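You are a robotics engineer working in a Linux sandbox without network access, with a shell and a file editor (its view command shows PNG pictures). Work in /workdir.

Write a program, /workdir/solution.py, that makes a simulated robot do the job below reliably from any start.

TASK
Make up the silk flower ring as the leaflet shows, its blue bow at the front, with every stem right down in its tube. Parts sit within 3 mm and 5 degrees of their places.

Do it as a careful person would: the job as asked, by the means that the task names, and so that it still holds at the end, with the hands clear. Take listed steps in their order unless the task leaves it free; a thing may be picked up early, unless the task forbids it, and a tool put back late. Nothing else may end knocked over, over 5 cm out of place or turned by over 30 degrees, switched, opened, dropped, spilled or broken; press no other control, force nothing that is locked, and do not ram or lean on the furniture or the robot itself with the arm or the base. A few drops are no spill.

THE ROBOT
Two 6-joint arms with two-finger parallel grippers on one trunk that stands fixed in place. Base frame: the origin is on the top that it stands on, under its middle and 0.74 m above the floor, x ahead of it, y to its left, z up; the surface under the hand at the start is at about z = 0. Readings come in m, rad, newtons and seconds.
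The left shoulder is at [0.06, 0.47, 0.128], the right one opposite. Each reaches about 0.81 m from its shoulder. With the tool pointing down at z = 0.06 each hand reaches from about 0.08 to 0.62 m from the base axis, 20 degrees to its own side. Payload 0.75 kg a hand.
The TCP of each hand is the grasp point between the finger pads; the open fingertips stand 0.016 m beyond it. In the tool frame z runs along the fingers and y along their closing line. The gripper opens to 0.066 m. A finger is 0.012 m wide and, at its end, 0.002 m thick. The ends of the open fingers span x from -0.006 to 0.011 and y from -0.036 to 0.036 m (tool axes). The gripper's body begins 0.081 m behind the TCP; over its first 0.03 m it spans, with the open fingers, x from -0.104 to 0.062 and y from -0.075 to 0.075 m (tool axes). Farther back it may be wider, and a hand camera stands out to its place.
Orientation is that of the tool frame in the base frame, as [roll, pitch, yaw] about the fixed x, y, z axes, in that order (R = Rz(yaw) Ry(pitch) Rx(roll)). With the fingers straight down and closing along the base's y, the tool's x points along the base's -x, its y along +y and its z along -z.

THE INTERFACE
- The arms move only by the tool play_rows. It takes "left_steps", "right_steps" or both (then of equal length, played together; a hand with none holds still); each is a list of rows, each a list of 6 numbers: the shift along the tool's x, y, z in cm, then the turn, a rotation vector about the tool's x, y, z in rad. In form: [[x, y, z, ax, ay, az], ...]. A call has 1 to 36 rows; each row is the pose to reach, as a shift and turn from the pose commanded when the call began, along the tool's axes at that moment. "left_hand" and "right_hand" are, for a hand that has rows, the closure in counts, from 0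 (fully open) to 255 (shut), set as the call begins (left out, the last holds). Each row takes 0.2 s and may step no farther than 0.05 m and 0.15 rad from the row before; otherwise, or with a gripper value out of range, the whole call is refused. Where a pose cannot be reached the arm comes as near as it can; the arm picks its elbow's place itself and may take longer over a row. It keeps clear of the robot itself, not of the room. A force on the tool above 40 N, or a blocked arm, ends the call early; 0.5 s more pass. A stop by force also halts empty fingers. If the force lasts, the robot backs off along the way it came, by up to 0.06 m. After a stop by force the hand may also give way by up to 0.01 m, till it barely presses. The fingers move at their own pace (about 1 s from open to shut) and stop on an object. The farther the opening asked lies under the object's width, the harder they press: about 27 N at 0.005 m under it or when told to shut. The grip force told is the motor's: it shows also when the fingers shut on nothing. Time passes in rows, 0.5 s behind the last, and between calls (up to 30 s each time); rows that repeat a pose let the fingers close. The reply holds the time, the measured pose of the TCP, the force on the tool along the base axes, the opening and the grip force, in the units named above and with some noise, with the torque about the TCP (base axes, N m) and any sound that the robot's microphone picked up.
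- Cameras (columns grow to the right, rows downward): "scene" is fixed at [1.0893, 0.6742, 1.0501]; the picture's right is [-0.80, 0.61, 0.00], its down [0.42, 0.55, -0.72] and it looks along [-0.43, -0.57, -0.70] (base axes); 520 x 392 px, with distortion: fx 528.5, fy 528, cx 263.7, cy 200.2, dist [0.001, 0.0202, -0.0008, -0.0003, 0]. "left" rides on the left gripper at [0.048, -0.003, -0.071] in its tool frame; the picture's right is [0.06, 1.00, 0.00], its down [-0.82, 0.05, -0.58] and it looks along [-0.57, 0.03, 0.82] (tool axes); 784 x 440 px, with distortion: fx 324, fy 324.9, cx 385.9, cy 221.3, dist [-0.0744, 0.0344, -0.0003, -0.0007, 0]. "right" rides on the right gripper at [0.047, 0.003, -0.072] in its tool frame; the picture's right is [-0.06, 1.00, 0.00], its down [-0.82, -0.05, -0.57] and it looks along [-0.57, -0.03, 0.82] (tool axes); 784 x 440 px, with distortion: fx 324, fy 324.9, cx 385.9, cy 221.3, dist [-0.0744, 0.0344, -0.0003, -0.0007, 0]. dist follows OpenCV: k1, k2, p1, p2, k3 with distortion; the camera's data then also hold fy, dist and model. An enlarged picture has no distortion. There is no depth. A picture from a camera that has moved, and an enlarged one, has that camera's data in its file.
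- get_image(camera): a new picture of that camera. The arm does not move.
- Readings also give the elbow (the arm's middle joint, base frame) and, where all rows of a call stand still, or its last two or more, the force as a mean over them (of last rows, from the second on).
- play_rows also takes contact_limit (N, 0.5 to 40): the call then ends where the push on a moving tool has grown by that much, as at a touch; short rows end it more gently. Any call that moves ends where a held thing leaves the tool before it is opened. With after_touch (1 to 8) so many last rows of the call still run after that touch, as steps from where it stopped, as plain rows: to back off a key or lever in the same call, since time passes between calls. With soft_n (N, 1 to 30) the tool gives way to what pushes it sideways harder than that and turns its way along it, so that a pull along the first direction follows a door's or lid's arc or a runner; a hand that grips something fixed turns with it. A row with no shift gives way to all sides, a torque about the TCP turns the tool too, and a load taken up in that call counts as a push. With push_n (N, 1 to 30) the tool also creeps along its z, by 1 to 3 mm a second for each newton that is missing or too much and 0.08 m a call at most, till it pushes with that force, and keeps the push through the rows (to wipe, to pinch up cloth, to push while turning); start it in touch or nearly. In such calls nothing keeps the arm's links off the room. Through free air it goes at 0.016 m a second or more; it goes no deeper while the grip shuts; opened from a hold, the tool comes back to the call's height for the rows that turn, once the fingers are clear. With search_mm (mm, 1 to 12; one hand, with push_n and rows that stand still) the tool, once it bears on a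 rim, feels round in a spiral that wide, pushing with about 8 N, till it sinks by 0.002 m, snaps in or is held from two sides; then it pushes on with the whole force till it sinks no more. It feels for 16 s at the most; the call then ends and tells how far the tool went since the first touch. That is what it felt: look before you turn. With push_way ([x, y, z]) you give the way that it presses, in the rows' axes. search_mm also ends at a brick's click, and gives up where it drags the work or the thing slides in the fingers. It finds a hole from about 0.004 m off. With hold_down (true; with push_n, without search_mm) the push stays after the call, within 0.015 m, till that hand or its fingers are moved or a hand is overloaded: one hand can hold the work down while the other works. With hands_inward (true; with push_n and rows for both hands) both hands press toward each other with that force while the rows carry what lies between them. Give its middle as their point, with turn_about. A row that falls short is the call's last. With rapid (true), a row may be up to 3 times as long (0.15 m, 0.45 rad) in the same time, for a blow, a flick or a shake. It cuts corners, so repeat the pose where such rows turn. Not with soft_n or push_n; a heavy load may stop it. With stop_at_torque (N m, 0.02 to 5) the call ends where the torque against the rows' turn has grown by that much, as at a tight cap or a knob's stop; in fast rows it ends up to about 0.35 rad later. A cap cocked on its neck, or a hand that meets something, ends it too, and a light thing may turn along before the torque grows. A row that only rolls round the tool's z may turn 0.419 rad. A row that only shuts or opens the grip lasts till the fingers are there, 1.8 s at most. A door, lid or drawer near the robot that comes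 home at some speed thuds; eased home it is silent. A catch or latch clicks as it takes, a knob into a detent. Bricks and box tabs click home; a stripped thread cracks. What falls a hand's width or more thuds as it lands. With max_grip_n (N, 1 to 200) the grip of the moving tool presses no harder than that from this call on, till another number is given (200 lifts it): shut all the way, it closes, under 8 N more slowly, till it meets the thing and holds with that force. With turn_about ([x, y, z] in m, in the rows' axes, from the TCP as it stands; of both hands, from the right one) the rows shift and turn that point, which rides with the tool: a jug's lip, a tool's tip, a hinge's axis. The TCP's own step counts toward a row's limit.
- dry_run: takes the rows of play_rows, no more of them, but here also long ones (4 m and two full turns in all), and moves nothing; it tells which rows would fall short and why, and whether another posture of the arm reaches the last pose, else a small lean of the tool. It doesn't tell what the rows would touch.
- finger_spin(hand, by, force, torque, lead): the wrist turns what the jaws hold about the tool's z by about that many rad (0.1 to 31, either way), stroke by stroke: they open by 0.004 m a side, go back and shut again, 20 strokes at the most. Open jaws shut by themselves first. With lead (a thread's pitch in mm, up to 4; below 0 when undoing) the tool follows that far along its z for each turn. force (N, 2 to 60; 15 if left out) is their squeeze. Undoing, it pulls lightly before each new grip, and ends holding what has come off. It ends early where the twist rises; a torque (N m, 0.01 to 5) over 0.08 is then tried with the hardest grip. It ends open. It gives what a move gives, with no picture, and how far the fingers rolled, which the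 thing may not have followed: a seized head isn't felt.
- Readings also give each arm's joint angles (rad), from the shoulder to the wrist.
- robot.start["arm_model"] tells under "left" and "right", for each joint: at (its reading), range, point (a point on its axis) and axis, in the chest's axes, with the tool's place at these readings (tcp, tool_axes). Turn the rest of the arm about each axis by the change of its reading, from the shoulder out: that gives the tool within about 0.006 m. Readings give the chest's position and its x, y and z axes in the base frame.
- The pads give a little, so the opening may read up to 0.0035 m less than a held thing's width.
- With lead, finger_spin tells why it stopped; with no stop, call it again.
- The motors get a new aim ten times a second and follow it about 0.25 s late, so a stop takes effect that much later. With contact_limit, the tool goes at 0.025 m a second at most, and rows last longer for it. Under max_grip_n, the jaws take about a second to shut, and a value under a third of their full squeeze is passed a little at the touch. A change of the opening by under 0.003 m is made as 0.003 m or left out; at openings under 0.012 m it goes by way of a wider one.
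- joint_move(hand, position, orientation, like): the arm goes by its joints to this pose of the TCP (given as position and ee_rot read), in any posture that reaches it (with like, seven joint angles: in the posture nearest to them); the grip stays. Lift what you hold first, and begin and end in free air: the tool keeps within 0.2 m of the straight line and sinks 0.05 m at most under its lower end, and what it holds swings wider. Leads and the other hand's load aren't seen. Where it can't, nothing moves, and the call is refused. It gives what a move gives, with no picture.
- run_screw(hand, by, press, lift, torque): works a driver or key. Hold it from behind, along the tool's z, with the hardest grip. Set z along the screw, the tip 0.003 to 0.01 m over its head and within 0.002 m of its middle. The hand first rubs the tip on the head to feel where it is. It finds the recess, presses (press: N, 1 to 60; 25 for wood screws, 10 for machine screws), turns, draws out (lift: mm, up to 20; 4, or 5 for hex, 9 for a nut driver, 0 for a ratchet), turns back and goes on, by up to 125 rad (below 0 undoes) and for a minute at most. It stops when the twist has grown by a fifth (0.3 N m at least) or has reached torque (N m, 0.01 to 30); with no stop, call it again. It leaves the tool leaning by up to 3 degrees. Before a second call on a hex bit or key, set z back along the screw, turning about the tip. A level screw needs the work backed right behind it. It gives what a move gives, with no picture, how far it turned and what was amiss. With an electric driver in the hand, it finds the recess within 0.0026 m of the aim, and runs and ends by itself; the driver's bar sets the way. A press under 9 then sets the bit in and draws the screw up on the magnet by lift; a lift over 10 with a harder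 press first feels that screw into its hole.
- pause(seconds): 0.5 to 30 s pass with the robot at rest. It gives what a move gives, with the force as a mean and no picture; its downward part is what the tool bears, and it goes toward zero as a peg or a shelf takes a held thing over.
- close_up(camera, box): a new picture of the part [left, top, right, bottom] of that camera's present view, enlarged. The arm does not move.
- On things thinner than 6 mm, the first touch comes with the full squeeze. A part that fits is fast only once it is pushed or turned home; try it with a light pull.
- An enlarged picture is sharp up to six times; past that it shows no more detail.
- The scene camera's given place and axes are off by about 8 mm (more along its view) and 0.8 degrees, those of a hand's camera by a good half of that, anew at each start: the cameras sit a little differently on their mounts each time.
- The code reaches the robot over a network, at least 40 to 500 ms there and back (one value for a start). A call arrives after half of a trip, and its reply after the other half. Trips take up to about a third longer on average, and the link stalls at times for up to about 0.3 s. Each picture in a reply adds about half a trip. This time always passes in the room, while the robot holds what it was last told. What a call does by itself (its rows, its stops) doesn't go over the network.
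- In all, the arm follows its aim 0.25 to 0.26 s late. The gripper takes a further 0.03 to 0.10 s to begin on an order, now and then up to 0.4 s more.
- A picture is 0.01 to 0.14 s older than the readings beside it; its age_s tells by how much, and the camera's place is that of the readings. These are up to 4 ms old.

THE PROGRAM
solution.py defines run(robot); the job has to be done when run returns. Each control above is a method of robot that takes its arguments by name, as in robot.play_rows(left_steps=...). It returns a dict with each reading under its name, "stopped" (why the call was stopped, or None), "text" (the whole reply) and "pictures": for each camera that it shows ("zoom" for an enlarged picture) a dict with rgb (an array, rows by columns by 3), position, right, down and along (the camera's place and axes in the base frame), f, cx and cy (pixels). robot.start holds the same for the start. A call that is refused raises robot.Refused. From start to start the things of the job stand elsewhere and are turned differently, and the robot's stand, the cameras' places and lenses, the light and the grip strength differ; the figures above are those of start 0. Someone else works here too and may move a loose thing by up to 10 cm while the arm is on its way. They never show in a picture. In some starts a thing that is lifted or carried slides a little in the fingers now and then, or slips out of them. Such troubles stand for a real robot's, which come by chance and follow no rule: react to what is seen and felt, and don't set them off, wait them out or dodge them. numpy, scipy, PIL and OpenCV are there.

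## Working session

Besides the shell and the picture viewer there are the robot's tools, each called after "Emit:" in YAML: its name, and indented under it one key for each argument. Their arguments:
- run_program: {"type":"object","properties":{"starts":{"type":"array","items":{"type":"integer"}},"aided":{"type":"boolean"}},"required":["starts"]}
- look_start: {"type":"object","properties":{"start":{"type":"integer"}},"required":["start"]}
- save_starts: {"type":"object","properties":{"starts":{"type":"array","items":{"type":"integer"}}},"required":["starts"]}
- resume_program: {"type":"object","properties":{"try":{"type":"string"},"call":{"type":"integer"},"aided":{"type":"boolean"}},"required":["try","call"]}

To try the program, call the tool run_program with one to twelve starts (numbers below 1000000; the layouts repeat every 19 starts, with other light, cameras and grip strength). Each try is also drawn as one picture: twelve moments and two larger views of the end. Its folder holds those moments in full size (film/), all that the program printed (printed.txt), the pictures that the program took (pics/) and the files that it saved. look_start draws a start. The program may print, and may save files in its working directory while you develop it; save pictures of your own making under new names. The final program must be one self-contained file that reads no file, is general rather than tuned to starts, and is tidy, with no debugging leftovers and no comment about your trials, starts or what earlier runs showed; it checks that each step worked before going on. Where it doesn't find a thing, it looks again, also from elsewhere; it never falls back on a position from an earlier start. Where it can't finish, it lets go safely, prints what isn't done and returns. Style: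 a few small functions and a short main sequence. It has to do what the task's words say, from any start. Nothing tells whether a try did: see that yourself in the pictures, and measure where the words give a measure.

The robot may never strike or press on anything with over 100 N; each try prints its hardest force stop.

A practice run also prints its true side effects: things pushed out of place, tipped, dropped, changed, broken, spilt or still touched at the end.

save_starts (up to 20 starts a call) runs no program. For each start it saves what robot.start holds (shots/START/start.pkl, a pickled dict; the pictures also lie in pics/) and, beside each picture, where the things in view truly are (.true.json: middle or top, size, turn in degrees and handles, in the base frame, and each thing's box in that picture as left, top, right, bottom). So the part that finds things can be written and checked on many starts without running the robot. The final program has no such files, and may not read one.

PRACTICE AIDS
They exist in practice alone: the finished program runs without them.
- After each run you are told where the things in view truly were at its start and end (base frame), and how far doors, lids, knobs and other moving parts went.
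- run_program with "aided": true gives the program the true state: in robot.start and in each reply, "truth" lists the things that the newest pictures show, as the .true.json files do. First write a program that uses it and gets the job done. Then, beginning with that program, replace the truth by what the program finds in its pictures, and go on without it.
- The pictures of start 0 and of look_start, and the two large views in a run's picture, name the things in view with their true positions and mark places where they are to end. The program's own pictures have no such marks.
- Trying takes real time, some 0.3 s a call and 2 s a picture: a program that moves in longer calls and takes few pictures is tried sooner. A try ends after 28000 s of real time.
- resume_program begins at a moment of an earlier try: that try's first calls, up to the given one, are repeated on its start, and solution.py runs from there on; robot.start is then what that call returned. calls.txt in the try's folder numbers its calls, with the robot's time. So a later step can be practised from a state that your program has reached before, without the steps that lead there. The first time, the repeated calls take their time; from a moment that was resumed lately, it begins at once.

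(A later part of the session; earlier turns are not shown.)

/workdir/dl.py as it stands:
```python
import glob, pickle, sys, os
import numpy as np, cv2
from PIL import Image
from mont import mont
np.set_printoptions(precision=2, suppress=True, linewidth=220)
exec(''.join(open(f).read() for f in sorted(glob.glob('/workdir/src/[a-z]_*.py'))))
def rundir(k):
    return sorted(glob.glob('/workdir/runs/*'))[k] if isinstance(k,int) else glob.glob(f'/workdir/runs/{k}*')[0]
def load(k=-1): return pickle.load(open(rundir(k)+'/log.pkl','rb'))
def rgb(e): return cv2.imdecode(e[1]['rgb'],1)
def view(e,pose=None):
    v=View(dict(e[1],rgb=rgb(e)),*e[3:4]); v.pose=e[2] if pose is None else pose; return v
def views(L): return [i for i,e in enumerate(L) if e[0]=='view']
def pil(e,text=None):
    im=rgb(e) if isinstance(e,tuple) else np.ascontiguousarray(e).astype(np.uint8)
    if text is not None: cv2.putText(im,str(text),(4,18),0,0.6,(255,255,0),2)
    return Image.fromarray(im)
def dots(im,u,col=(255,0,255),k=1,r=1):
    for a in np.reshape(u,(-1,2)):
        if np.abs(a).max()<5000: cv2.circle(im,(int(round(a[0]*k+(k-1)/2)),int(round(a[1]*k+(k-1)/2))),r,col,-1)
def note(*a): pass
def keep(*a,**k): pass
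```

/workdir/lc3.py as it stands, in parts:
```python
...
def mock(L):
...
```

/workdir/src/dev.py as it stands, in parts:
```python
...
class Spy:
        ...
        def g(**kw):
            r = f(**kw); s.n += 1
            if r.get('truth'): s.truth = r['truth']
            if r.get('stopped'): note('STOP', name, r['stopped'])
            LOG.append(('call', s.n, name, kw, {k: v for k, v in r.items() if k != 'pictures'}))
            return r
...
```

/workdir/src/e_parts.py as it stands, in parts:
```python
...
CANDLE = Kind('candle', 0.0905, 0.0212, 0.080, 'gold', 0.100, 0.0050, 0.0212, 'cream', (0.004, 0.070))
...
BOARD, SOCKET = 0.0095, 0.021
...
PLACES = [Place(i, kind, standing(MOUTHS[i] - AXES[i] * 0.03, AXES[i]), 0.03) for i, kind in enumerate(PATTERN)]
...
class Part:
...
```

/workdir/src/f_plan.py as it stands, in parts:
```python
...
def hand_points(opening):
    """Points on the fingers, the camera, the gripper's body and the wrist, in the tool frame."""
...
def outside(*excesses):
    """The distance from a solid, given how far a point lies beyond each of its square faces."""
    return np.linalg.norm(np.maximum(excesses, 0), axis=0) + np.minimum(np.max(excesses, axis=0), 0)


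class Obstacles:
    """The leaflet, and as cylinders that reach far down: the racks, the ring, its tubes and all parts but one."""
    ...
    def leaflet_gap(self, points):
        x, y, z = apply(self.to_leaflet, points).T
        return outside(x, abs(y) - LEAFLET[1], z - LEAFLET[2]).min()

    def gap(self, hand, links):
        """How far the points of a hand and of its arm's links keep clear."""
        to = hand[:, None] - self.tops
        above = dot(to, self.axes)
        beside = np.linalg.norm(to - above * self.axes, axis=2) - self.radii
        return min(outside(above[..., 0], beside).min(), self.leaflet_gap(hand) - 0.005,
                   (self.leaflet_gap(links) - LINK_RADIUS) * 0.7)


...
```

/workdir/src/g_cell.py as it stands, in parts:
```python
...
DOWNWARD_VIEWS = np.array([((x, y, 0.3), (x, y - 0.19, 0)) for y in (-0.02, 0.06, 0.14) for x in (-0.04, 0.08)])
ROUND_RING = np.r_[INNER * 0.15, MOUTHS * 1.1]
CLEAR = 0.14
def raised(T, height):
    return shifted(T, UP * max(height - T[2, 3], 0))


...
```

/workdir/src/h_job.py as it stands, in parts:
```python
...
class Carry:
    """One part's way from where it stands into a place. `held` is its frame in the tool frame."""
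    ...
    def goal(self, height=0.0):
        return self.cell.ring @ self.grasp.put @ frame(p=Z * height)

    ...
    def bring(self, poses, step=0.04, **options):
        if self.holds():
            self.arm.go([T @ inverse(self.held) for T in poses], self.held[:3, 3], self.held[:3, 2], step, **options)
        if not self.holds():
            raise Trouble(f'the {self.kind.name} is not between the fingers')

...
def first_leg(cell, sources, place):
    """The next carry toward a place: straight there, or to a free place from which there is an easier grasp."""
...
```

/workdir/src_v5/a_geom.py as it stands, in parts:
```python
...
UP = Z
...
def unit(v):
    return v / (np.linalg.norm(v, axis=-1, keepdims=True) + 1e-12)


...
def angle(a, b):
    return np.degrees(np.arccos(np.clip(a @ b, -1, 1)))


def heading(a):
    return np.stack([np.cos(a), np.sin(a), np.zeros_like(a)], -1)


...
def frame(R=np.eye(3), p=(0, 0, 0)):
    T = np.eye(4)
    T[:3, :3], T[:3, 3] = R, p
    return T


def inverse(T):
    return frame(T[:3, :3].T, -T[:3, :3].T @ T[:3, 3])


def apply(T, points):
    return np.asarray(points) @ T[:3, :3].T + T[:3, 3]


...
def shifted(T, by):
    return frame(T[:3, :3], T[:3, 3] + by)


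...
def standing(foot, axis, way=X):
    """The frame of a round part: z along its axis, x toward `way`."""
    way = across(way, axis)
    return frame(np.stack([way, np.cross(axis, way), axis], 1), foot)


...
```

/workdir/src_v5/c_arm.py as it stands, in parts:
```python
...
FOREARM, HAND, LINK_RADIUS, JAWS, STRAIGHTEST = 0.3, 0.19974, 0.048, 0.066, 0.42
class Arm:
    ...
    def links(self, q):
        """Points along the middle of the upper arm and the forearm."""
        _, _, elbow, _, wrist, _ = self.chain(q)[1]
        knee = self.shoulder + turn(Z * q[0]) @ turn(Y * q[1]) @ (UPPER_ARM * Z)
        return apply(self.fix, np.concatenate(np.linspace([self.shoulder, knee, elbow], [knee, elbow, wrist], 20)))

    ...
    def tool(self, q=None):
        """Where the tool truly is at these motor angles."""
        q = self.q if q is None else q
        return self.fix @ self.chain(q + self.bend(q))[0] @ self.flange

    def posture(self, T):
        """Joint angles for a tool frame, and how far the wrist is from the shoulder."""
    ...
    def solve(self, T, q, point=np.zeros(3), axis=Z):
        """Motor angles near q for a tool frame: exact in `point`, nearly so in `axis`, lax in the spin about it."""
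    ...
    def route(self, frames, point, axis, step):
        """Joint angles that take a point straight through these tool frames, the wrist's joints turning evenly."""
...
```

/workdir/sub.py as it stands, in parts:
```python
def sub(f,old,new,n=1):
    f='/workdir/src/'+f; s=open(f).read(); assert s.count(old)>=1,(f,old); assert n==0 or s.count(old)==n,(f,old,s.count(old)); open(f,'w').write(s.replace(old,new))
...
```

```bash
cd /workdir && cat src/h_job.py src/dev.py sub.py
```

```text
# ---------------------------------------------------------------- the job

class Carry:
    """One part's way from where it stands into a place. `held` is its frame in the tool frame."""

    def __init__(self, cell, grasp):
        self.cell, self.grasp, self.arm, self.part = cell, grasp, grasp.arm, grasp.part
        self.kind, self.depth = grasp.part.kind, grasp.place.depth
        self.held, self.stations = grasp.held, watch_stations(cell, grasp)[::3]
        self.out, self.gripped = UP if self.part.lies else grasp.take[:3, 2], None
        self.found_again = any(np.linalg.norm((g.take - grasp.take)[:3, 3]) < 0.005 for g in cell.grasps)
        cell.grasps.append(grasp)

    @property
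    def pose(self):
        return self.arm.tool() @ self.held

    def goal(self, height=0.0):
        return self.cell.ring @ self.grasp.put @ frame(p=Z * height)

    def holds(self):
        return abs(self.arm.width - 2 * self.kind.radius + 0.003) < 0.008

    def watch(self):
        """Send the idle hand to the best viewpoint not yet tried."""
        if self.stations:
            travel(self.cell.other(self.arm), [self.stations.pop(0)])

    def bring(self, poses, step=0.04, **options):
        if self.holds():
            self.arm.go([T @ inverse(self.held) for T in poses], self.held[:3, 3], self.held[:3, 2], step, **options)
        if not self.holds():
            raise Trouble(f'the {self.kind.name} is not between the fingers')

    def approach(self):
        """Open the hand over the part and look at it; gives the tool frame that grips it."""
        arm, kind, take = self.arm, self.kind, self.grasp.take
        T = take @ inverse(self.held)
        before = T @ frame(p=-Z * 0.06)
        travel(arm, [raised(before, 0.18), before], 2 * kind.radius + 0.02)
        view = arm.look()
        keep('approach', id=view.id, kind=kind.name, pose=self.part.pose, vpose=view.pose)  # dev
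        off = spot(view, self.part, 0.016)
        pose, agree = gauge([view], kind, take, (0.012, 0.005))
        note('   shank', agree, (apply(pose, Z * kind.hold) - apply(take, Z * kind.hold)) * 1000, None if off is None else off * 1000)  # dev
        if agree[0] >= 8 and (off is None or kind not in PICKS):
            off = apply((pose - take) @ inverse(self.held), PAD)
        if off is None and self.found_again:
            return T
        if off is None:
            raise Trouble(f'the {kind.name} is not where it was seen')
        ray = unit(self.part.mark - view.eye)
        return shifted(T, (off - ray * (off @ (ray * [1, 1, 3])) / (ray @ (ray * [1, 1, 3]))) * 0.9)

    def take(self, T):
        self.arm.go([T], step=0.015, within=0.0015)
        self.arm.grip(0.0, 7, max_grip_n=10)
        note('   width', self.arm.width * 1000, difference(self.arm.tool(), T) * 1000)  # dev
        self.gripped = self.arm.tool()
        self.held = shifted(self.held, difference(self.gripped, T)[:3] * [1, 0, 1])
        self.bring([shifted(self.pose, self.out * 0.035)], 0.012)

    def measure(self, reaches, limit, sine):
        """Correct the held part's pose by at most `limit`; tells whether the cameras pin it down."""
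        for views in self.cell.sightings(self.arm, Part(self.kind, self.pose)):
            keep('gauge', ids=[v.id for v in views], poses=[v.pose for v in views], kind=self.kind.name, pose=self.pose, tag=limit, tool=self.arm.tool())  # dev
            pose, agree = gauge(views, self.kind, self.pose, reaches)
            note('   gauge', limit, agree, difference(self.pose, pose) * 1000, self.arm.width * 1000, self.arm.force)  # dev
            if pinned(views, agree, pose, sine) and np.linalg.norm(difference(self.pose, pose)[:3]) < limit:
                self.held = inverse(self.arm.tool()) @ pose
                return True
        return False

    def enter(self, attempt):
        """One try at setting the part's foot into its place, measuring it high above, just over it and inside."""
        sine, lenient = 0.42 - 0.08 * attempt, attempt >= 3
        self.cell.track_ring()
        self.bring([raised(self.pose, CLEAR), raised(self.goal(self.depth + 0.014), CLEAR)])
        if not self.measure((0.03, 0.006), 0.06, sine * 0.7):
            return False
        self.bring([self.goal(self.depth + 0.04), self.goal(self.depth + 0.014)], 0.02)
        if not (self.measure((0.006, 0.004), 0.005, sine) or lenient):
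            return False
        self.bring([self.goal(self.depth + 0.005)], 0.005, within=0.0008)
        note('   near', difference(self.goal(self.depth), self.pose) * 1000)  # dev
        self.bring([self.goal(max(self.depth - 0.012, 0))], 0.005, learn=False)
        held, seen = self.held, self.measure((0.006, 0.004), 0.005, sine * 0.7)
        off, self.held = difference(self.goal(), self.pose), held
        note('   in', off * 1000, seen)  # dev
        if (seen or lenient) and np.hypot(*off[:2]) < 0.003 and off[2] < self.depth - 0.003:
            return True
        self.bring([self.goal(self.depth + 0.02)], 0.01)
        return False

    def put(self):
        for attempt in range(5):
            if self.enter(attempt):
                self.bring([self.goal(-0.003)], 0.005, learn=False)
                note('   full', difference(self.goal(), self.pose) * 1000, self.arm.force)  # dev
                return
            note('RETRY')  # dev
            self.watch()
        raise Trouble(f'the {self.kind.name} does not go in')

    def set_down(self, pose):
        self.bring([raised(self.pose, CLEAR), raised(pose, CLEAR)])
        self.bring([shifted(pose, self.out * 0.04), shifted(pose, self.out * 0.028)], 0.02, within=0.0008)
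        self.bring([pose], 0.005, learn=False)

    def run(self):
        self.watch()
        T = self.approach()
        try:
            self.take(T)
            self.set_down(self.goal()) if self.grasp.place.index is None else self.put()
        except Trouble:
            if self.gripped is not None and self.holds():
                self.bring([self.pose @ frame(p=Z * 0.03)])
                self.set_down(self.gripped @ self.held)
            raise
        finally:
            self.arm.grip(max(self.arm.width, 2 * self.kind.radius - 0.002) + 0.012)
            self.arm.go([self.arm.tool() @ frame(p=-Z * 0.055)], step=0.015)
        self.part.pose, self.part.place = self.goal(), self.grasp.place.index
        for views in self.cell.sightings(self.arm, self.part):
            note('   showing', [int(showing([v], self.part) * 100) for v in views])  # dev
            if showing(views, self.part) > 0.4 or self.part.lies:
                truth_note(self.cell, self.grasp.place.index)  # dev
                return
        raise Trouble(f'the {self.kind.name} is not seen in its place')


def first_leg(cell, sources, place):
    """The next carry toward a place: straight there, or to a free place from which there is an easier grasp."""
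    best = choose_grasp(cell, sources, place)
    cost = best.cost
    for via in cell.free_places(place.kind) if cost > 15 else []:
        second = choose_grasp(cell, [Part(place.kind, cell.ring @ via.seat)], place)
        detour = second.cost + (12 if via.kind is place.kind else 16)
        first = choose_grasp(cell, sources if detour < cost else [], via)
        if first.cost + detour < cost:
            best, cost = first, first.cost + detour
    return best


def plan(cell, places):
    """Choose the next carry toward the first of these places that can be served; a fallen part comes first."""
    for index in places:
        earlier = set(ORDER[:ORDER.index(index)]) - set(cell.missing(ORDER))
        sources = [p for p in cell.parts if p.kind is PLACES[index].kind and p.place not in earlier]
        for group in ([p for p in sources if p.lies], sources):
            if group and all(p.place != index for p in cell.parts):
                grasp = first_leg(cell, group, PLACES[index])
                if grasp.part:
                    note('JOB', index, grasp.place.index, grasp.part.kind.name, grasp.arm.side, round(angle(grasp.held[:3, 2], -Z)), grasp.cost, grasp.part.pose[:3, 3] * 1000)  # dev
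                    return grasp
    raise Trouble(f'no {PLACES[places[0]].kind.name} can be taken to its place')


def fill(cell, places):
    """Get the right parts into these places, looking everything over after each failure."""
    failures = 0
    for _ in range(3 * len(places) + 6):
        if not cell.missing(places):
            return
        try:
            Carry(cell, plan(cell, cell.missing(places))).run()
        except Trouble as trouble:
            note('TROUBLE', trouble)  # dev
            print('Looking again:', trouble)
            cell.survey()
            failures += 1
            if failures > 5:
                break
    if cell.missing(places):
        raise Trouble('a step of the leaflet cannot be finished')


def run(robot):
    cell = Cell(robot)
    try:
        cell.set_up()
        for step in STEPS:
            fill(cell, step)
        cell.survey()
        fill(cell, ORDER)
    except (Trouble, robot.Refused) as trouble:
        note('GIVE UP', trouble)  # dev
        print('Giving up:', trouble)
    with suppress(Trouble, robot.Refused):
        cell.park()
    cell.overlook(apply(cell.ring, np.r_[INNER * 0.15, MOUTHS * [1.3, 1.3, 2.4]]))  # dev
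    left = [f'{PLACES[i].kind.name} (place {i})' for i in cell.missing(ORDER)]
    print('Not in place: ' + ', '.join(left) if left else 'The flower ring is made up.')

# ---- development hooks
import pickle, time, zlib
LOG = []
class Spy:
    def __init__(s, robot):
        s._r = robot; s.start = robot.start; s.Refused = robot.Refused; s.n = 0; s.truth = robot.start.get('truth')
    def __getattr__(s, name):
        f = getattr(s._r, name)
        def g(**kw):
            r = f(**kw); s.n += 1
            if r.get('truth'): s.truth = r['truth']
            if r.get('stopped'): note('STOP', name, r['stopped'])
            LOG.append(('call', s.n, name, kw, {k: v for k, v in r.items() if k != 'pictures'}))
            return r
        return g
_vi = View.__init__
def _init(self, data, *a):
    _vi(self, data, *a)
    self.id = len(LOG)
    LOG.append(('view', dict(data, rgb=cv2.imencode('.png', data['rgb'])[1]), self.pose.copy(), self.white))
View.__init__ = _init
NOTES = []
def note(*a):
    s = ' '.join(np.array2string(np.asarray(x), precision=2, suppress_small=True, max_line_width=300) if isinstance(x, (np.ndarray, float)) else str(x) for x in a)
    NOTES.append(s); open('notes.txt', 'a').write(f'[{len(LOG)}] ' + s + '\n')
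def keep(_t, **kw): LOG.append((_t, kw))
def dump(): pickle.dump(LOG, open('log.pkl', 'wb'))
def truth_note(cell, index):
    T = cell.robot.truth
    if not T or index is None: return
    b = [t for t in T if 'base' in t['name']]
    if not b: return
    b = b[0]; yaw = np.radians(b['yaw'] - 90); R = frame(turn(UP * yaw), np.r_[b['centre'][:2], 0] - heading(yaw) * 0.0025)
    P = PLACES[index]; want = apply(P.seat, UP * P.kind.length / 2)
    t = min(T, key=lambda t: np.linalg.norm(apply(inverse(R), t['centre']) - want) + ('base' in t['name']))
    note('   TRUTH', t['name'], (apply(inverse(R), t['centre']) - want) * 1000, t['tilt'], t['foot_top_z'], b['centre'], b['yaw'])
_run = run
def run(robot):
    try:
        _run(Spy(robot))
    finally:
        dump()
def sub(f,old,new,n=1):
    f='/workdir/src/'+f; s=open(f).read(); assert s.count(old)>=1,(f,old); assert n==0 or s.count(old)==n,(f,old,s.count(old)); open(f,'w').write(s.replace(old,new))
def between(f,a,b,new):
    f='/workdir/src/'+f; s=open(f).read(); i=s.index(a); j=s.index(b,i) if b else len(s); open(f,'w').write(s[:i]+new+s[j:])
```

```bash
cd /workdir && ls runs | tail -30 && cat lc3.py lc2.py && for s in 30003 30009; do echo == $s; d=$(ls -d runs/021*$s); n=$(grep -n DROPPED $d/notes.txt | cut -d: -f1); tail -n +$n $d/notes.txt | grep -v 'reg\|track\|shown' | head -50 | cut -c1-220; done
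```

```text
016_start10003
016_start10004
016_start10005
016_start10006
017_start10003
017_start11001
017_start11002
017_start11003
017_start11004
017_start11005
017_start11006
017_start7013
018_start11007
018_start11008
018_start11009
018_start11010
018_start11011
018_start11012
020_start11008
020_start30004
020_start30006
020_start30007
020_start30014
020_start30015
021_start30001
021_start30002
021_start30003
021_start30005
021_start30008
021_start30009
from dl import *
import time, types
def mock(L):
    S=[e[1] for e in L if e[0]=='setup'][0]; ring=S['ring']
    cell=Cell.__new__(Cell); rb=types.SimpleNamespace(start=pickle.load(open('shots/0/start.pkl','rb')))
    cell.arms=[Arm(rb,'left'),Arm(rb,'right')]; cell.ring=ring; cell.leaflet=[e[1] for e in L if e[0]=='leaflet'][0]['pose']; cell.grasps=[]
    parts=complete([],upright,[view(L[i],p) for i,p in zip(S['ids'],S['poses'])],ring)
    cell.homes=[(p.kind,p.pose[:3,3]) for p in parts]
    home=[p for p in parts if p.kind is CANDLE][0].pose[:3,3]
    cell.parts=[Part(p.kind,ring@p.seat,p.index) for p in PLACES[:17]]
    return cell,home
if __name__=='__main__':
  rng=np.random.default_rng(1)
  for r in sys.argv[1:]:
    cell,home=mock(load(r)); base=cell.parts
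    print(r,home,cell.ring[:3,3],cell.leaflet[:3,3])
    for a in range(0,360,30):
        ax=heading(np.radians(a)); foot=home*[1,1,0]+ax*0.025+rng.normal(0,0.015,3)*[1,1,0]
        if r=='020_start30015' and a==240: foot=np.array([0.327,0.135,0]); ax=unit(np.array([-0.31,-0.95,0]))
        mid=foot+ax*0.045; z=0.0212+(BOARD if mid[0]>home[0]-0.03 and mid[1]>home[1]-0.03 else 0)
        P=Part(CANDLE,standing(foot+UP*z,ax,-UP)); cell.parts=base+[P]
        pts=apply(P.pose,np.outer(np.linspace(0,0.11,8),Z)); ob=Obstacles(cell,P)
        if ob.leaflet_gap(pts[:7])<0.015 or np.hypot(*(pts-cell.ring[:3,3]).T[:2]).min()<0.135: print(a,'impossible'); continue
        t=time.time(); d=choose_grasp(cell,[P],PLACES[17]); g=first_leg(cell,[P],PLACES[17])
        print(a,np.round(P.mark*1000),'direct',round(d.cost,1),'leg',round(g.cost,1),g.part and (g.arm.side,round(angle(g.held[:3,2],-Z)),round(apply(inverse(g.held),PAD)[2]*1000),g.place.index,(cell.ring@g.put)[:2,2]),round(time.time()-t,1),flush=True)
import dl
from dl import *
def nt(*a): print(' '.join(np.array2string(np.asarray(x), precision=2) if isinstance(x,np.ndarray) else str(x) for x in a))
dl.note=nt
L=load('020_start30015')
for S in [e[1] for e in L if e[0]=='survey'][2:5:2]:
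    vs=[view(L[i],p) for i,p in zip(S['ids'],S['poses'])]
    print(len(vs)); print([p[:3,3] for p in fallen(vs,CANDLE,S['ring'])])
def up(vs,ring,kinds):
    for kind in kinds:
        low = BOARD - 0.005 if kind in PICKS else -0.005
        for n,mark in enumerate(marks(vs, kind, ring, kind.mark + low, kind.mark + BOARD + 0.005, 0.75)):
            if np.hypot(*(mark - ring[:3, 3])[:2]) > 0.14:
                ag=sorted(gauge(vs, kind, frame(p=mark - UP * kind.mark), (0.005,))[1])
                yield kind,n,mark,ag,np.sort([contrast(v,kind,mark,UP[None])[0] for v in vs])
for S in [e[1] for e in L if e[0]=='survey']:
    vs=[view(L[i],p) for i,p in zip(S['ids'],S['poses'])]
    for k,n,m,ag,c in up(vs,S['ring'],[CANDLE]): print('phantom',m*1000,ag[-3:],c[-3:])
for r in sorted(glob.glob('runs/0[12][570]_start*/log.pkl'))[2:]:
    L=pickle.load(open(r,'rb')); S=[e[1] for e in L if e[0]=='setup']
    if not S or len(L[S[0]['ids'][0]])<4: continue
    S=S[0]; vs=[view(L[i],p) for i,p in zip(S['ids'],S['poses'])]
    R=list(up(vs,S['ring'],KINDS))
    P=[x for x in R if x[0] in PICKS]
    print(r[5:19],len(R),'picks min',min(x[3][-1] for x in P),min(x[3][-2] for x in P),round(min(x[4][-1] for x in P),2),[(x[0].name,x[3][-2:],x[4][-2:]) for x in R if x[0] not in PICKS])
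== 30003
[957] DROPPED
[959] TROUBLE the candle is not between the fingers
[1011] parts 17
[1036]    fallen? candle [498.11 -61.23  99.49] [0.95 0.27 0.14] [0.94 0.3  0.16] [8, 9, 10, 15] [0.62 0.68 0.71]
[1036]    fallen? candle [353.37 -63.99  99.28] [-0.35 -0.13  0.93] [-0.28 -0.09  0.96] [1, 4, 5, 6] [0.68 0.75 0.87]
[1036]    fallen? candle [228.39 185.03  24.11] [-0.84  0.52 -0.14] [-0.76  0.64  0.  ] [25, 25, 25, 25] [0.58 0.65 0.82]
[1036]    fallen? candle [344.62 282.72  32.29] [-0.92 -0.26 -0.28] [-0.93 -0.32 -0.19] [0, 7, 17, 18] [0.21 0.25 0.3 ]
[1036]    fallen? candle [ 355.41 -414.47   28.45] [-0.9  -0.33  0.28] [-0.92 -0.33  0.21] [6, 7, 8, 17] [0.26 0.5  0.5 ]
[1036]    fallen? candle [ 627.15 -248.7   113.34] [-0.94 -0.07  0.34] [-0.99 -0.07  0.11] [1, 4, 13, 25] [0.4  0.54 0.91]
[1036]    fallen? candle [ 138.57 -211.99  129.15] [-0.75  0.47  0.47] [-0.77  0.49  0.4 ] [4, 6, 7, 7] [0.38 0.44 1.  ]
[1036]    fallen? candle [ 556.   -322.32  131.21] [0.69 0.43 0.59] [0.72 0.44 0.54] [5, 6, 8, 9] [0.26 0.46 0.72]
[1036] parts 18
[1036] JOB 17 17 candle left 45 33.59 [305.28 120.44  23.71]
[1036]    worth 0.27
[1044]    shank [23] [-0.65 -0.77  0.12] None
[1047]    width 42.7 [ 0.11  1.25 -0.84 -5.7   3.47  1.94]
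[1052] STOP play_rows stopped in row 9 (left hand): the arm was blocked (hand on something outside); the commanded pose is now the measured one
[1061] TROUBLE stopped in row 9 (left hand): the arm was blocked (hand on something outside); the commanded pose is now the measured one
[1073] MOVED [ 69.   -10.37   0.  ] -61.3
[1120] parts 17
[1146]    fallen? candle [569.3  -78.65  99.56] [0.97 0.21 0.14] [0.97 0.19 0.17] [5, 7, 9, 12] [0.62 0.63 0.73]
[1146]    fallen? candle [423.29 -71.12  99.42] [-0.31  0.02  0.95] [-0.25  0.02  0.97] [10, 12, 17, 20] [0.87 0.88 1.  ]
[1146]    fallen? candle [230.79 185.75  24.53] [-0.76  0.64  0.07] [-0.76  0.65 -0.01] [25, 25, 25, 25] [1. 1. 1.]
[1146]    fallen? candle [434.5  293.08  29.32] [0.3  0.91 0.28] [0.25 0.91 0.33] [0, 7, 8, 12] [0.16 0.34 0.45]
[1146]    fallen? candle [ 367.06 -422.7    30.61] [ 0.48 -0.83  0.28] [ 0.4  -0.87  0.28] [4, 4, 11, 17] [0.27 0.32 0.48]
[1146]    fallen? candle [355.23 205.31  31.44] [ 0.86  0.31 -0.41] [ 0.84  0.37 -0.39] [5, 6, 18, 24] [0.13 0.36 0.49]
[1146] parts 18
[1146] JOB 17 17 candle left 45 32.24 [305.36 119.22  23.61]
[1146]    worth 0.25
[1154]    shank [22] [-0.25 -0.29  0.01] None
[1157]    width 42.5 [-1.4  -1.01 -0.25  6.22 -5.76  3.82]
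[1162] STOP play_rows stopped in row 14 (left hand): the arm was blocked (hand on something outside); the commanded pose is now the measured one
[1171] TROUBLE stopped in row 14 (left hand): the arm was blocked (hand on something outside); the commanded pose is now the measured one
[1183] MOVED [16.65 -6.52  0.  ] 111.11
[1230] parts 17
[1256]    fallen? candle [585.58 -76.76  99.49] [0.99 0.14 0.07] [0.99 0.11 0.05] [4, 6, 10, 14] [0.63 0.75 0.75]
[1256]    fallen? candle [439.99 -84.76  99.25] [0.17 0.98 0.  ] [0.16 0.99 0.04] [7, 14, 16, 21] [0.64 0.65 0.75]
[1256]    fallen? candle [231.84 183.94  23.61] [-0.77  0.64  0.  ] [-0.78  0.62 -0.1 ] [14, 15, 25, 25] [1. 1. 1.]
[1256]    fallen? candle [ 457.49 -422.85   27.86] [-0.89 -0.4   0.21] [-0.9  -0.38  0.2 ] [8, 8, 8, 12] [0.29 0.31 0.62]
[1256]    fallen? candle [ 367.65 -423.47   31.71] [0.98 0.21 0.  ] [ 0.99  0.16 -0.  ] [8, 8, 9, 14] [0.3  0.49 0.5 ]
[1256]    fallen? candle [434.4  293.71  31.72] [-0.83  0.37 -0.41] [-0.89  0.4  -0.23] [2, 6, 18, 23] [0.32 0.33 0.35]
[1256]    fallen? candle [355.67 205.32  30.43] [ 0.81  0.36 -0.47] [ 0.81  0.38 -0.46] [2, 3, 4, 5] [0.25 0.31 0.32]
[1256]    fallen? candle [ 367.68 -346.57   32.63] [-0.98 -0.21  0.07] [-0.97 -0.23 -0.03] [10, 11, 12, 25] [0.41 0.44 0.58]
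[1256] parts 17
[1297]    fallen? candle [585.71 -76.87  99.43] [1.   0.07 0.  ] [1.   0.04 0.  ] [7, 8, 10, 10] [0.62 0.68 0.75]
[1297]    fallen? candle [440.17 -84.57  99.49] [0.17 0.98 0.  ] [ 0.17  0.98 -0.01] [4, 5, 14, 17] [0.63 0.65 0.69]
[1297]    fallen? candle [230.76 183.19  21.7 ] [-0.79  0.57 -0.21] [-0.81  0.56 -0.19] [10, 14, 25, 25] [0.99 1.   1.  ]
[1297]    fallen? candle [434.63 293.61  30.08] [-0.92  0.2   0.34] [-0.91  0.2   0.36] [5, 7, 7, 14] [0.25 0.37 0.62]
[1297]    fallen? candle [524.11 304.28  28.53] [0.48 0.83 0.28] [0.49 0.82 0.3 ] [7, 7, 9, 23] [0.23 0.34 0.35]
[1297]    fallen? candle [ 457.56 -422.89   27.65] [-0.92 -0.33  0.21] [-0.91 -0.33  0.24] [5, 6, 9, 14] [0.24 0.51 0.62]
== 30009
[925] DROPPED
[927] TROUBLE the candle is not between the fingers
[979] parts 17
[1004]    fallen? candle [535.09 -32.93  99.48] [ 1.   -0.07  0.  ] [ 1.   -0.05  0.01] [10, 12, 14, 17] [0.62 0.62 0.62]
[1004]    fallen? candle [387.29 -25.45  99.78] [-0.37  0.05  0.93] [-0.41  0.05  0.91] [8, 9, 11, 24] [0.75 0.75 0.75]
[1004]    fallen? candle [ 397.15 -353.7    31.78] [-0.92 -0.33  0.21] [-0.93 -0.22  0.29] [4, 5, 17, 20] [0.27 0.6  0.62]
[1004]    fallen? candle [ 679.47 -210.97   90.15] [ 0.47 -0.3   0.83] [ 0.46 -0.28  0.84] [3, 5, 6, 12] [0.5  0.54 0.73]
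[1004]    fallen? candle [ 401.73 -430.99   31.08] [-0.97  0.14 -0.21] [-0.98  0.17 -0.13] [3, 4, 4, 9] [0.51 0.52 0.67]
[1004] parts 17
[1045]    fallen? candle [535.13 -33.13  99.62] [-0.24  0.97  0.07] [-0.25  0.96  0.1 ] [8, 12, 12, 19] [0.75 0.84 1.  ]
[1045]    fallen? candle [387.62 -25.67  99.81] [-0.37  0.08  0.93] [-0.37  0.07  0.93] [8, 8, 9, 10] [0.73 0.75 0.76]
[1045]    fallen? candle [ 401.77 -431.22   31.53] [-0.88 -0.32 -0.34] [-0.92 -0.34 -0.2 ] [9, 10, 13, 13] [0.55 0.56 0.57]
[1045]    fallen? candle [460.95 333.85  33.02] [0.41 0.84 0.34] [0.42 0.83 0.36] [6, 6, 7, 8] [0.49 0.5  0.57]
[1045]    fallen? candle [ 486.56 -349.01   31.78] [-0.29 -0.89  0.34] [-0.24 -0.95  0.21] [3, 3, 8, 21] [0.53 0.74 0.75]
[1045]    fallen? candle [ 397.15 -353.7    31.78] [-0.92 -0.33  0.21] [-0.93 -0.19  0.3 ] [6, 9, 14, 21] [0.28 0.6  0.62]
[1045]    fallen? candle [ 679.47 -210.97   90.15] [0.26 0.16 0.95] [0.27 0.16 0.95] [5, 7, 8, 9] [0.45 0.6  0.75]
[1045]    fallen? candle [ 618.38 -174.32   91.61] [ 0.94  0.2  -0.28] [ 0.95  0.23 -0.22] [7, 12, 14, 14] [0.62 0.75 0.81]
[1045] parts 17
[1086]    fallen? candle [535.06 -33.09  99.55] [ 1.   -0.07  0.  ] [ 1.   -0.06  0.02] [10, 13, 15, 16] [0.62 0.62 0.62]
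[1086]    fallen? candle [387.4  -25.66  99.77] [-0.37  0.    0.93] [-0.38  0.01  0.92] [8, 9, 9, 18] [0.77 0.86 0.88]
[1086]    fallen? candle [ 397.06 -353.62   31.54] [-0.92 -0.33  0.21] [-0.94 -0.16  0.3 ] [13, 13, 18, 20] [0.33 0.56 0.62]
[1086]    fallen? candle [ 401.77 -431.22   31.53] [-0.88 -0.32 -0.34] [-0.92 -0.34 -0.19] [11, 18, 19, 22] [0.65 0.65 0.66]
[1086]    fallen? candle [460.95 333.85  33.02] [ 0.96  0.   -0.28] [ 0.99 -0.01 -0.16] [5, 6, 6, 8] [0.57 0.71 0.71]
[1086]    fallen? candle [ 486.56 -349.01   31.78] [-0.3  -0.91  0.28] [-0.26 -0.94  0.2 ] [10, 10, 11, 15] [0.64 0.69 0.81]
[1086]    fallen? candle [ 679.47 -210.97   90.15] [0.23 0.3  0.93] [0.25 0.26 0.93] [5, 6, 7, 8] [0.53 0.55 0.65]
[1086]    fallen? candle [ 687.91 -347.36   79.04] [0.14 0.8  0.59] [0.14 0.79 0.6 ] [4, 7, 9, 23] [0.46 0.58 0.82]
[1086]    fallen? candle [ 618.38 -174.32   91.61] [ 0.94  0.2  -0.28] [ 0.94  0.25 -0.25] [12, 12, 13, 15] [0.73 0.75 0.81]
[1086]    fallen? candle [ 155.13 -162.88  125.6 ] [-0.35 -0.73  0.59] [-0.36 -0.74  0.58] [2, 3, 4, 16] [0.51 0.62 0.63]
[1086] parts 18
[1086] JOB 17 17 candle right 55 31.34 [ 490.77 -397.86   60.02]
[1086]    worth 0.27
[1093]    shank [6] [ 0.94 -1.86 -1.23] None
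[1093] TROUBLE the candle is not where it was seen
[1146] parts 17
[1171]    fallen? candle [534.92 -33.08  99.52] [0.99 0.07 0.14] [1.   0.04 0.04] [6, 7, 8, 12] [0.62 0.62 0.75]
[1171]    fallen? candle [387.31 -25.41 100.  ] [-0.37  0.05  0.93] [-0.41  0.08  0.91] [13, 13, 14, 16] [0.74 0.75 0.87]
[1171]    fallen? candle [ 486.94 -347.88   29.87] [ 0.56 -0.83  0.  ] [ 0.54 -0.83 -0.14] [3, 4, 8, 24] [0.4  0.43 0.55]
[1171]    fallen? candle [371.28 337.16  31.83] [-0.96  0.   -0.28] [-0.99 -0.02 -0.11] [5, 6, 7, 13] [0.27 0.5  0.58]
[1171]    fallen? candle [ 397.16 -352.88   29.91] [-0.95 -0.27  0.14] [-0.95 -0.2   0.23] [7, 8, 12, 20] [0.24 0.29 0.35]
[1171]    fallen? candle [ 491.25 -425.11   28.13] [-0.83 -0.37 -0.41] [-0.9  -0.39 -0.21] [8, 9, 16, 22] [0.46 0.46 0.46]
[1171]    fallen? candle [ 726.86 -368.74   65.62] [ 0.29 -0.71  0.64] [ 0.32 -0.71  0.63] [0, 10, 11, 15] [0.61 0.66 0.73]
[1171]    fallen? candle [ 401.92 -430.55   30.12] [-0.97  0.14 -0.21] [-0.99  0.14 -0.04] [9, 11, 11, 13] [0.55 0.56 0.59]
[1171] parts 17
[1212]    fallen? candle [534.97 -33.27  99.68] [-0.17  0.98  0.07] [-0.17  0.98  0.09] [8, 9, 21, 23] [0.88 0.88 0.91]
[1212]    fallen? candle [387.44 -25.7   99.98] [-0.37  0.05  0.93] [-0.34  0.06  0.94] [7, 8, 10, 13] [0.74 0.75 0.88]
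[1212]    fallen? candle [ 486.96 -348.2    30.35] [ 0.55 -0.82  0.14] [ 0.48 -0.87  0.07] [4, 4, 6, 8] [0.29 0.31 0.49]
[1212]    fallen? candle [371.34 337.11  31.79] [-0.96 -0.2  -0.21] [-0.97 -0.23 -0.1 ] [8, 10, 11, 14] [0.47 0.56 0.58]
[1212]    fallen? candle [ 491.42 -425.62   29.95] [-0.98  0.07 -0.21] [-0.99  0.08 -0.08] [5, 8, 9, 10] [0.5  0.52 0.59]
[1212]    fallen? candle [ 402.02 -431.01   30.8 ] [-0.97  0.14 -0.21] [-0.99  0.15 -0.06] [7, 8, 9, 25] [0.54 0.58 0.58]
[1212]    fallen? candle [460.99 333.82  33.48] [0.41 0.84 0.34] [0.45 0.84 0.29] [7, 7, 7, 11] [0.48 0.55 0.57]
```

```bash
cd /workdir && cat dl.py && cp -r src src_v6 && python3 - <<'E'
from sub import *
sub('f_plan.py','''        return min(outside(above[..., 0], beside).min(), self.leaflet_gap(hand) - 0.005,
                   (self.leaflet_gap(links) - LINK_RADIUS) * 0.7)
''','''        return min(outside(above[..., 0], beside).min(), self.leaflet_gap(hand) - 0.005,
                   (self.leaflet_gap(links) - LINK_RADIUS) * 0.7)
''')
sub('h_job.py','''    def approach(self):''','''    def room(self, poses):
        """How far the hand and its arm would keep clear while they bring the part through these poses."""
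        arm, obstacles = self.arm, Obstacles(self.cell, self.part)
        path = arm.route([T @ inverse(self.held) for T in poses], self.held[:3, 3], self.held[:3, 2], 0.03)
        return min(obstacles.gap(apply(arm.tool(q), hand_points(arm.width)), arm.links(q)) for q in path)

    def cross(self, pose):
        """Carry the part high over to a pose; where the straight way is too narrow, turn it over the rack first."""
        start, end = raised(self.pose, CLEAR), raised(pose, CLEAR)
        ways = [[start, end]]
        for place in self.cell.ring[:3, 3] + TURNING_PLACES * [1, self.arm.sign, 1]:
            ways.append([start, frame(start[:3, :3], place), frame(end[:3, :3], place), end])
        note('   room', np.array([self.room(way) for way in ways]) * 1000)  # dev
        self.bring(max(ways, key=lambda way: min(self.room(way), 0.015) - 0.002 * len(way)))

    def approach(self):''')
sub('h_job.py','''        self.bring([raised(self.pose, CLEAR), raised(self.goal(self.depth + 0.014), CLEAR)])
''','''        self.cross(self.goal(self.depth + 0.014))
''')
sub('h_job.py','''        self.bring([raised(self.pose, CLEAR), raised(pose, CLEAR)])
''','''        self.cross(pose)
''')
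sub('g_cell.py','''ROUND_RING =''','''TURNING_PLACES = np.array([(0, 0.22, 0.17), (-0.06, 0.3, 0.2)])
ROUND_RING =''')
E
cat > lc5.py <<'E'
from lc3 import *
import dl
def nt(*a): print('      ',' '.join(np.array2string(np.asarray(x), precision=1) if isinstance(x,np.ndarray) else str(x) for x in a))
def rooms(cell,g):
    c=Carry(cell,g); cell.grasps.pop(); arm=g.arm
    T=shifted(g.take,c.out*0.035)@inverse(g.held); arm.q=arm.solve(T,arm.posture(T)[0]); arm.width=2*c.kind.radius
    start,end=raised(c.pose,CLEAR),raised(c.goal(c.depth+0.014),CLEAR)
    ways=[[start,end]]+[[start, frame(start[:3, :3], place), frame(end[:3, :3], place), end] for place in cell.ring[:3, 3] + TURNING_PLACES * [1, arm.sign, 1]]
    out=[]
    for w in ways:
        path=arm.route([T @ inverse(c.held) for T in w], c.held[:3, 3], c.held[:3, 2], 0.03)
        P=np.array(path)
        out.append((round(c.room(w)*1000),all(map(easy,path)),round(np.abs(np.diff(P,axis=0)).sum(0).max(),1),round(min(min(apply(arm.tool(q)@c.held,[Z*0,Z*c.kind.length])[:,2]) for q in path[4:])*1000)))
    return out
if __name__=='__main__':
  rng=np.random.default_rng(2)
  for r in sys.argv[1:]:
    cell,home=mock(load(r)); base=cell.parts
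    print(r,home,cell.ring[:3,3],cell.leaflet[:3,3])
    for a in range(0,360,30):
        ax=heading(np.radians(a)); foot=home*[1,1,0]+ax*0.025+rng.normal(0,0.03,3)*[1,1,0]
        if r=='021_start30003' and a==150: foot=np.array([0.305,0.120,0]); ax=unit(np.array([-0.76,0.64,0]))
        mid=foot+ax*0.045; z=0.0212+(BOARD if mid[0]>home[0]-0.03 and mid[1]>home[1]-0.03 else 0)
        P=Part(CANDLE,standing(foot+UP*z,ax,-UP)); cell.parts=base+[P]
        pts=apply(P.pose,np.outer(np.linspace(0,0.11,8),Z)); ob=Obstacles(cell,P)
        if ob.leaflet_gap(pts[:7])<0.015 or np.hypot(*(pts-cell.ring[:3,3]).T[:2]).min()<0.135: print(a,'impossible'); continue
        t=time.time(); g=first_leg(cell,[P],PLACES[17])
        print(a,np.round(P.mark*1000),'leg',round(g.cost,1),g.part and (g.arm.side,round(angle(g.held[:3,2],-Z)),g.place.index,rooms(cell,g)),round(time.time()-t,1),flush=True)
E
sh mk.sh; python3 lc5.py 021_start30003 020_start30015
```

```text
import glob, pickle, sys, os
import numpy as np, cv2
from PIL import Image
from mont import mont
np.set_printoptions(precision=2, suppress=True, linewidth=220)
exec(''.join(open(f).read() for f in sorted(glob.glob('/workdir/src/[a-z]_*.py'))))
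def rundir(k):
    return sorted(glob.glob('/workdir/runs/*'))[k] if isinstance(k,int) else glob.glob(f'/workdir/runs/{k}*')[0]
def load(k=-1): return pickle.load(open(rundir(k)+'/log.pkl','rb'))
def rgb(e): return cv2.imdecode(e[1]['rgb'],1)
def view(e,pose=None):
    v=View(dict(e[1],rgb=rgb(e)),*e[3:4]); v.pose=e[2] if pose is None else pose; return v
def views(L): return [i for i,e in enumerate(L) if e[0]=='view']
def pil(e,text=None):
    im=rgb(e) if isinstance(e,tuple) else np.ascontiguousarray(e).astype(np.uint8)
    if text is not None: cv2.putText(im,str(text),(4,18),0,0.6,(255,255,0),2)
    return Image.fromarray(im)
def dots(im,u,col=(255,0,255),k=1,r=1):
    for a in np.reshape(u,(-1,2)):
        if np.abs(a).max()<5000: cv2.circle(im,(int(round(a[0]*k+(k-1)/2)),int(round(a[1]*k+(k-1)/2))),r,col,-1)
def note(*a): pass
def keep(*a,**k): pass
021_start30003 [0.36 0.13 0.01] [ 0.42 -0.06  0.  ] [ 0.2  -0.09  0.13]
0 [495. 112.  31.] leg 24.0 ('left', 75, None, [(22, True, np.float64(1.7), 138), (22, True, np.float64(1.8), 140), (22, True, np.float64(2.1), 140)]) 8.2
30 [400. 245.  31.] leg 17.2 ('left', 50, 17, [(55, True, np.float64(1.5), 140), (55, True, np.float64(3.0), 140), (55, True, np.float64(2.8), 140)]) 8.0
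60 [417. 260.  31.] leg 27.2 ('left', 45, 17, [(48, True, np.float64(1.3), 140), (48, True, np.float64(2.1), 140), (48, True, np.float64(1.9), 140)]) 7.8
90 [348. 282.  31.] leg 15.9 ('left', 45, 17, [(50, True, np.float64(1.5), 140), (50, True, np.float64(2.0), 140), (50, True, np.float64(2.0), 140)]) 7.6
120 [292. 213.  21.] leg 28.0 ('left', 45, 17, [(27, True, np.float64(2.0), 107), (27, True, np.float64(2.3), 107), (27, True, np.float64(2.5), 107)]) 8.1
150 [229. 184.  21.] leg 33.1 ('left', 45, 17, [(-56, True, np.float64(3.5), 96), (2, False, np.float64(5.8), 96), (-29, False, np.float64(8.6), 96)]) 9.6
180 impossible
210 impossible
240 [272.  43.  21.] leg 14.8 ('left', 90, None, [(24, True, np.float64(2.4), 140), (24, True, np.float64(2.8), 140), (24, True, np.float64(2.8), 140)]) 9.2
270 impossible
300 impossible
330 [495.  72.  31.] leg 26.8 ('left', 90, None, [(14, True, np.float64(2.7), 117), (14, True, np.float64(2.8), 140), (14, True, np.float64(3.0), 140)]) 9.2
020_start30015 [0.34 0.17 0.01] [ 0.47 -0.05  0.  ] [ 0.19 -0.06  0.13]
0 [464. 200.  31.] leg 36.5 ('left', 55, 17, [(47, True, np.float64(1.7), 140), (47, True, np.float64(2.5), 140), (47, False, np.float64(2.8), 140)]) 7.6
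30 [440. 243.  31.] leg 26.1 ('left', 55, 17, [(50, True, np.float64(2.0), 140), (50, True, np.float64(3.0), 140), (50, False, np.float64(3.2), 140)]) 7.7
60 [384. 250.  31.] leg 3.8 ('left', 90, None, [(51, True, np.float64(0.2), 140), (51, True, np.float64(1.4), 140), (51, True, np.float64(0.6), 140)]) 7.7
90 [374. 292.  31.] leg 22.8 ('left', 45, 17, [(45, True, np.float64(1.5), 140), (45, True, np.float64(2.9), 140), (45, True, np.float64(3.0), 140)]) 7.0
120 [226. 316.  21.] leg 4.2 ('left', 75, None, [(61, False, np.float64(1.7), 140), (61, False, np.float64(3.1), 140), (61, False, np.float64(2.1), 140)]) 8.2
150 [194. 241.  21.] leg 22.7 ('left', 50, 17, [(-27, True, np.float64(1.9), 114), (19, True, np.float64(3.7), 114), (19, False, np.float64(4.2), 114)]) 7.7
180 [222. 204.  21.] leg inf None 7.3
210 impossible
240 [301.  59.  21.] leg 2.6 ('left', 90, None, [(41, True, np.float64(1.5), 132), (41, False, np.float64(2.0), 140), (41, False, np.float64(2.0), 140)]) 8.1
270 [341.  68.  21.] leg 3.8 ('left', 105, None, [(44, True, np.float64(1.8), 132), (44, True, np.float64(2.1), 140), (44, True, np.float64(2.3), 140)]) 8.0
300 impossible
330 [455. 156.  31.] leg inf None 7.0
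```

```bash
cd /workdir && cat > lc6.py <<'E'
from lc3 import *
OFF=[(0.12,0.04,0.03),(0.1,0.1,0.06),(0.06,0.14,0.03),(0,0,0.12),(0.08,0.05,0.12),(0.16,0.08,0.0)]
def rooms(cell,g):
    c=Carry(cell,g); cell.grasps.pop(); arm=g.arm
    T=shifted(g.take,c.out*0.035)@inverse(g.held); arm.q=arm.solve(T,arm.posture(T)[0]); arm.width=2*c.kind.radius
    start,end=raised(c.pose,CLEAR),raised(c.goal(c.depth+0.014),CLEAR)
    if c.room([start,end])>0.012: return 'ok'
    ways=[[start,end]]+[[start, shifted(start,np.array(o)), end] for o in OFF]+[[start, shifted(start,np.array(o)), frame(end[:3,:3],start[:3,3]+o),end] for o in OFF]
    out=[]
    for w in ways:
        path=arm.route([T @ inverse(c.held) for T in w], c.held[:3, 3], c.held[:3, 2], 0.03)
        P=np.array(path)
        out.append(f"{round(c.room(w)*1000)}{'' if all(map(easy,path)) else '!'}/{np.abs(np.diff(P,axis=0)).sum(0).max():.1f}")
    return ' '.join(out)
if __name__=='__main__':
  rng=np.random.default_rng(2)
  for r in sys.argv[1:]:
    cell,home=mock(load(r)); base=cell.parts
    print(r,home,cell.ring[:3,3],cell.leaflet[:3,3])
    for a in list(range(105,200,8))+[140]:
        ax=heading(np.radians(a)); foot=home*[1,1,0]+ax*0.035+rng.normal(0,0.015,3)*[1,1,0]
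        if r=='021_start30003' and a==140: foot=np.array([0.305,0.120,0]); ax=unit(np.array([-0.76,0.64,0]))
        mid=foot+ax*0.045; z=0.0212+(BOARD if mid[0]>home[0]-0.03 and mid[1]>home[1]-0.03 else 0)
        P=Part(CANDLE,standing(foot+UP*z,ax,-UP)); cell.parts=base+[P]
        pts=apply(P.pose,np.outer(np.linspace(0,0.11,8),Z)); ob=Obstacles(cell,P)
        if ob.leaflet_gap(pts[:7])<0.015 or np.hypot(*(pts-cell.ring[:3,3]).T[:2]).min()<0.135: print(a,'impossible'); continue
        t=time.time(); g=first_leg(cell,[P],PLACES[17])
        print(a,np.round(P.mark*1000),'leg',round(g.cost,1),g.part and (round(angle(g.held[:3,2],-Z)),g.place.index,rooms(cell,g)),flush=True)
E
nproc; (python3 lc6.py 021_start30003 > o1.txt &  python3 lc6.py 020_start30015 > o2.txt; wait); cat o1.txt o2.txt
```

```text
2
021_start30003 [0.36 0.13 0.01] [ 0.42 -0.06  0.  ] [ 0.2  -0.09  0.13]
105 [333. 251.  31.] leg 17.0 (45, 17, 'ok')
113 [275. 279.  21.] leg 22.3 (45, 17, 'ok')
121 [290. 255.  21.] leg 24.5 (45, 17, 'ok')
129 [271. 248.  21.] leg 32.8 (45, 17, 'ok')
137 [261. 208.  21.] leg 29.5 (45, 17, '-55/3.5 9!/5.4 -11!/7.6 -13/7.2 -6/4.5 9!/5.6 -11!/7.3 9!/5.4 -11!/8.7 -13/8.3 3/4.6 9!/5.6 -11!/8.4')
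145 [253. 214.  21.] leg 22.9 (45, 17, '-40/3.6 -3!/8.4 -1/7.7 0/7.2 2/4.5 37!/5.7 2/7.1 -3!/9.2 -1/8.9 0/8.5 25/4.6 37!/5.7 2/8.4')
153 [246. 176.  21.] leg 32.2 (45, 17, '-41/3.4 15!/6.1 -15!/7.9 -14!/7.5 3/4.4 15/5.7 -8/7.1 15!/6.1 -15!/9.0 -14!/8.6 15/4.5 15/5.7 -8/8.2')
161 [240. 177.  21.] leg 28.6 (45, 17, '-42/2.8 8/4.7 8/5.6 8!/5.9 -2/3.8 8/4.8 8!/6.1 8/4.7 8/5.6 8!/5.9 8/3.9 8/4.9 8!/6.1')
169 [217. 166.  21.] leg 17.9 (90, None, 'ok')
177 impossible
185 impossible
193 impossible
140 [229. 184.  21.] leg 33.1 (45, 17, '-56/3.5 2!/5.9 -25!/7.7 -23/7.3 -16/4.4 2!/5.6 -16/7.0 2!/5.9 -25!/8.5 -23/8.2 2/4.6 2!/5.6 -16/7.9')
020_start30015 [0.34 0.17 0.01] [ 0.47 -0.05  0.  ] [ 0.19 -0.06  0.13]
105 [312. 296.  31.] leg 18.3 (50, 17, 'ok')
113 [255. 325.  21.] leg 24.4 (50, 17, 'ok')
121 [270. 301.  21.] leg 26.9 (50, 17, 'ok')
129 [251. 293.  21.] leg 37.0 (50, 17, 'ok')
137 [241. 254.  21.] leg 35.5 (50, 17, '-20/2.4 -20!/9.5 -10/8.7 -12/8.1 18/3.2 -21!/9.5 -11/8.4 -20!/10.9 -10/10.2 -12/10.0 22/3.2 -21!/10.4 -11/10.2')
145 [232. 259.  21.] leg 29.8 (45, 17, '-24/3.1 2!/8.8 7/8.1 1/7.4 15/3.9 0!/9.2 11/7.5 2!/10.3 7/9.8 1/9.6 45/3.9 0!/10.3 11/9.5')
153 [226. 222.  21.] leg 24.0 (45, 17, '-38/2.3 15/4.0 15!/4.9 -21!/8.4 0/3.1 15/4.2 15!/5.1 15/4.0 15!/4.9 -21!/10.3 15/3.1 15/4.2 15!/5.1')
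161 [220. 223.  21.] leg 21.4 (50, 17, '-31/1.6 7/2.9 7/3.6 7/3.8 7/2.2 7/3.1 7/3.5 7/2.9 7/3.6 7/3.8 7/2.2 7/3.1 7/3.5')
169 [197. 211.  21.] leg 29.3 (45, 17, '-47/1.7 9/3.1 9/4.0 9/4.2 -3/2.4 9/3.4 9!/4.0 9/3.1 9/4.0 9/4.2 9/2.4 9/3.4 9!/4.0')
177 impossible
185 [223. 164.  21.] leg 5.3 (105, None, 'ok')
193 impossible
140 [239. 273.  21.] leg 36.7 (50, 17, '-18/2.4 -8!/9.5 0/8.6 -2/7.9 20/3.1 -11!/9.4 1/8.4 -8!/11.0 0/10.2 -2/9.9 39/3.1 -11!/10.5 1/10.3')
```

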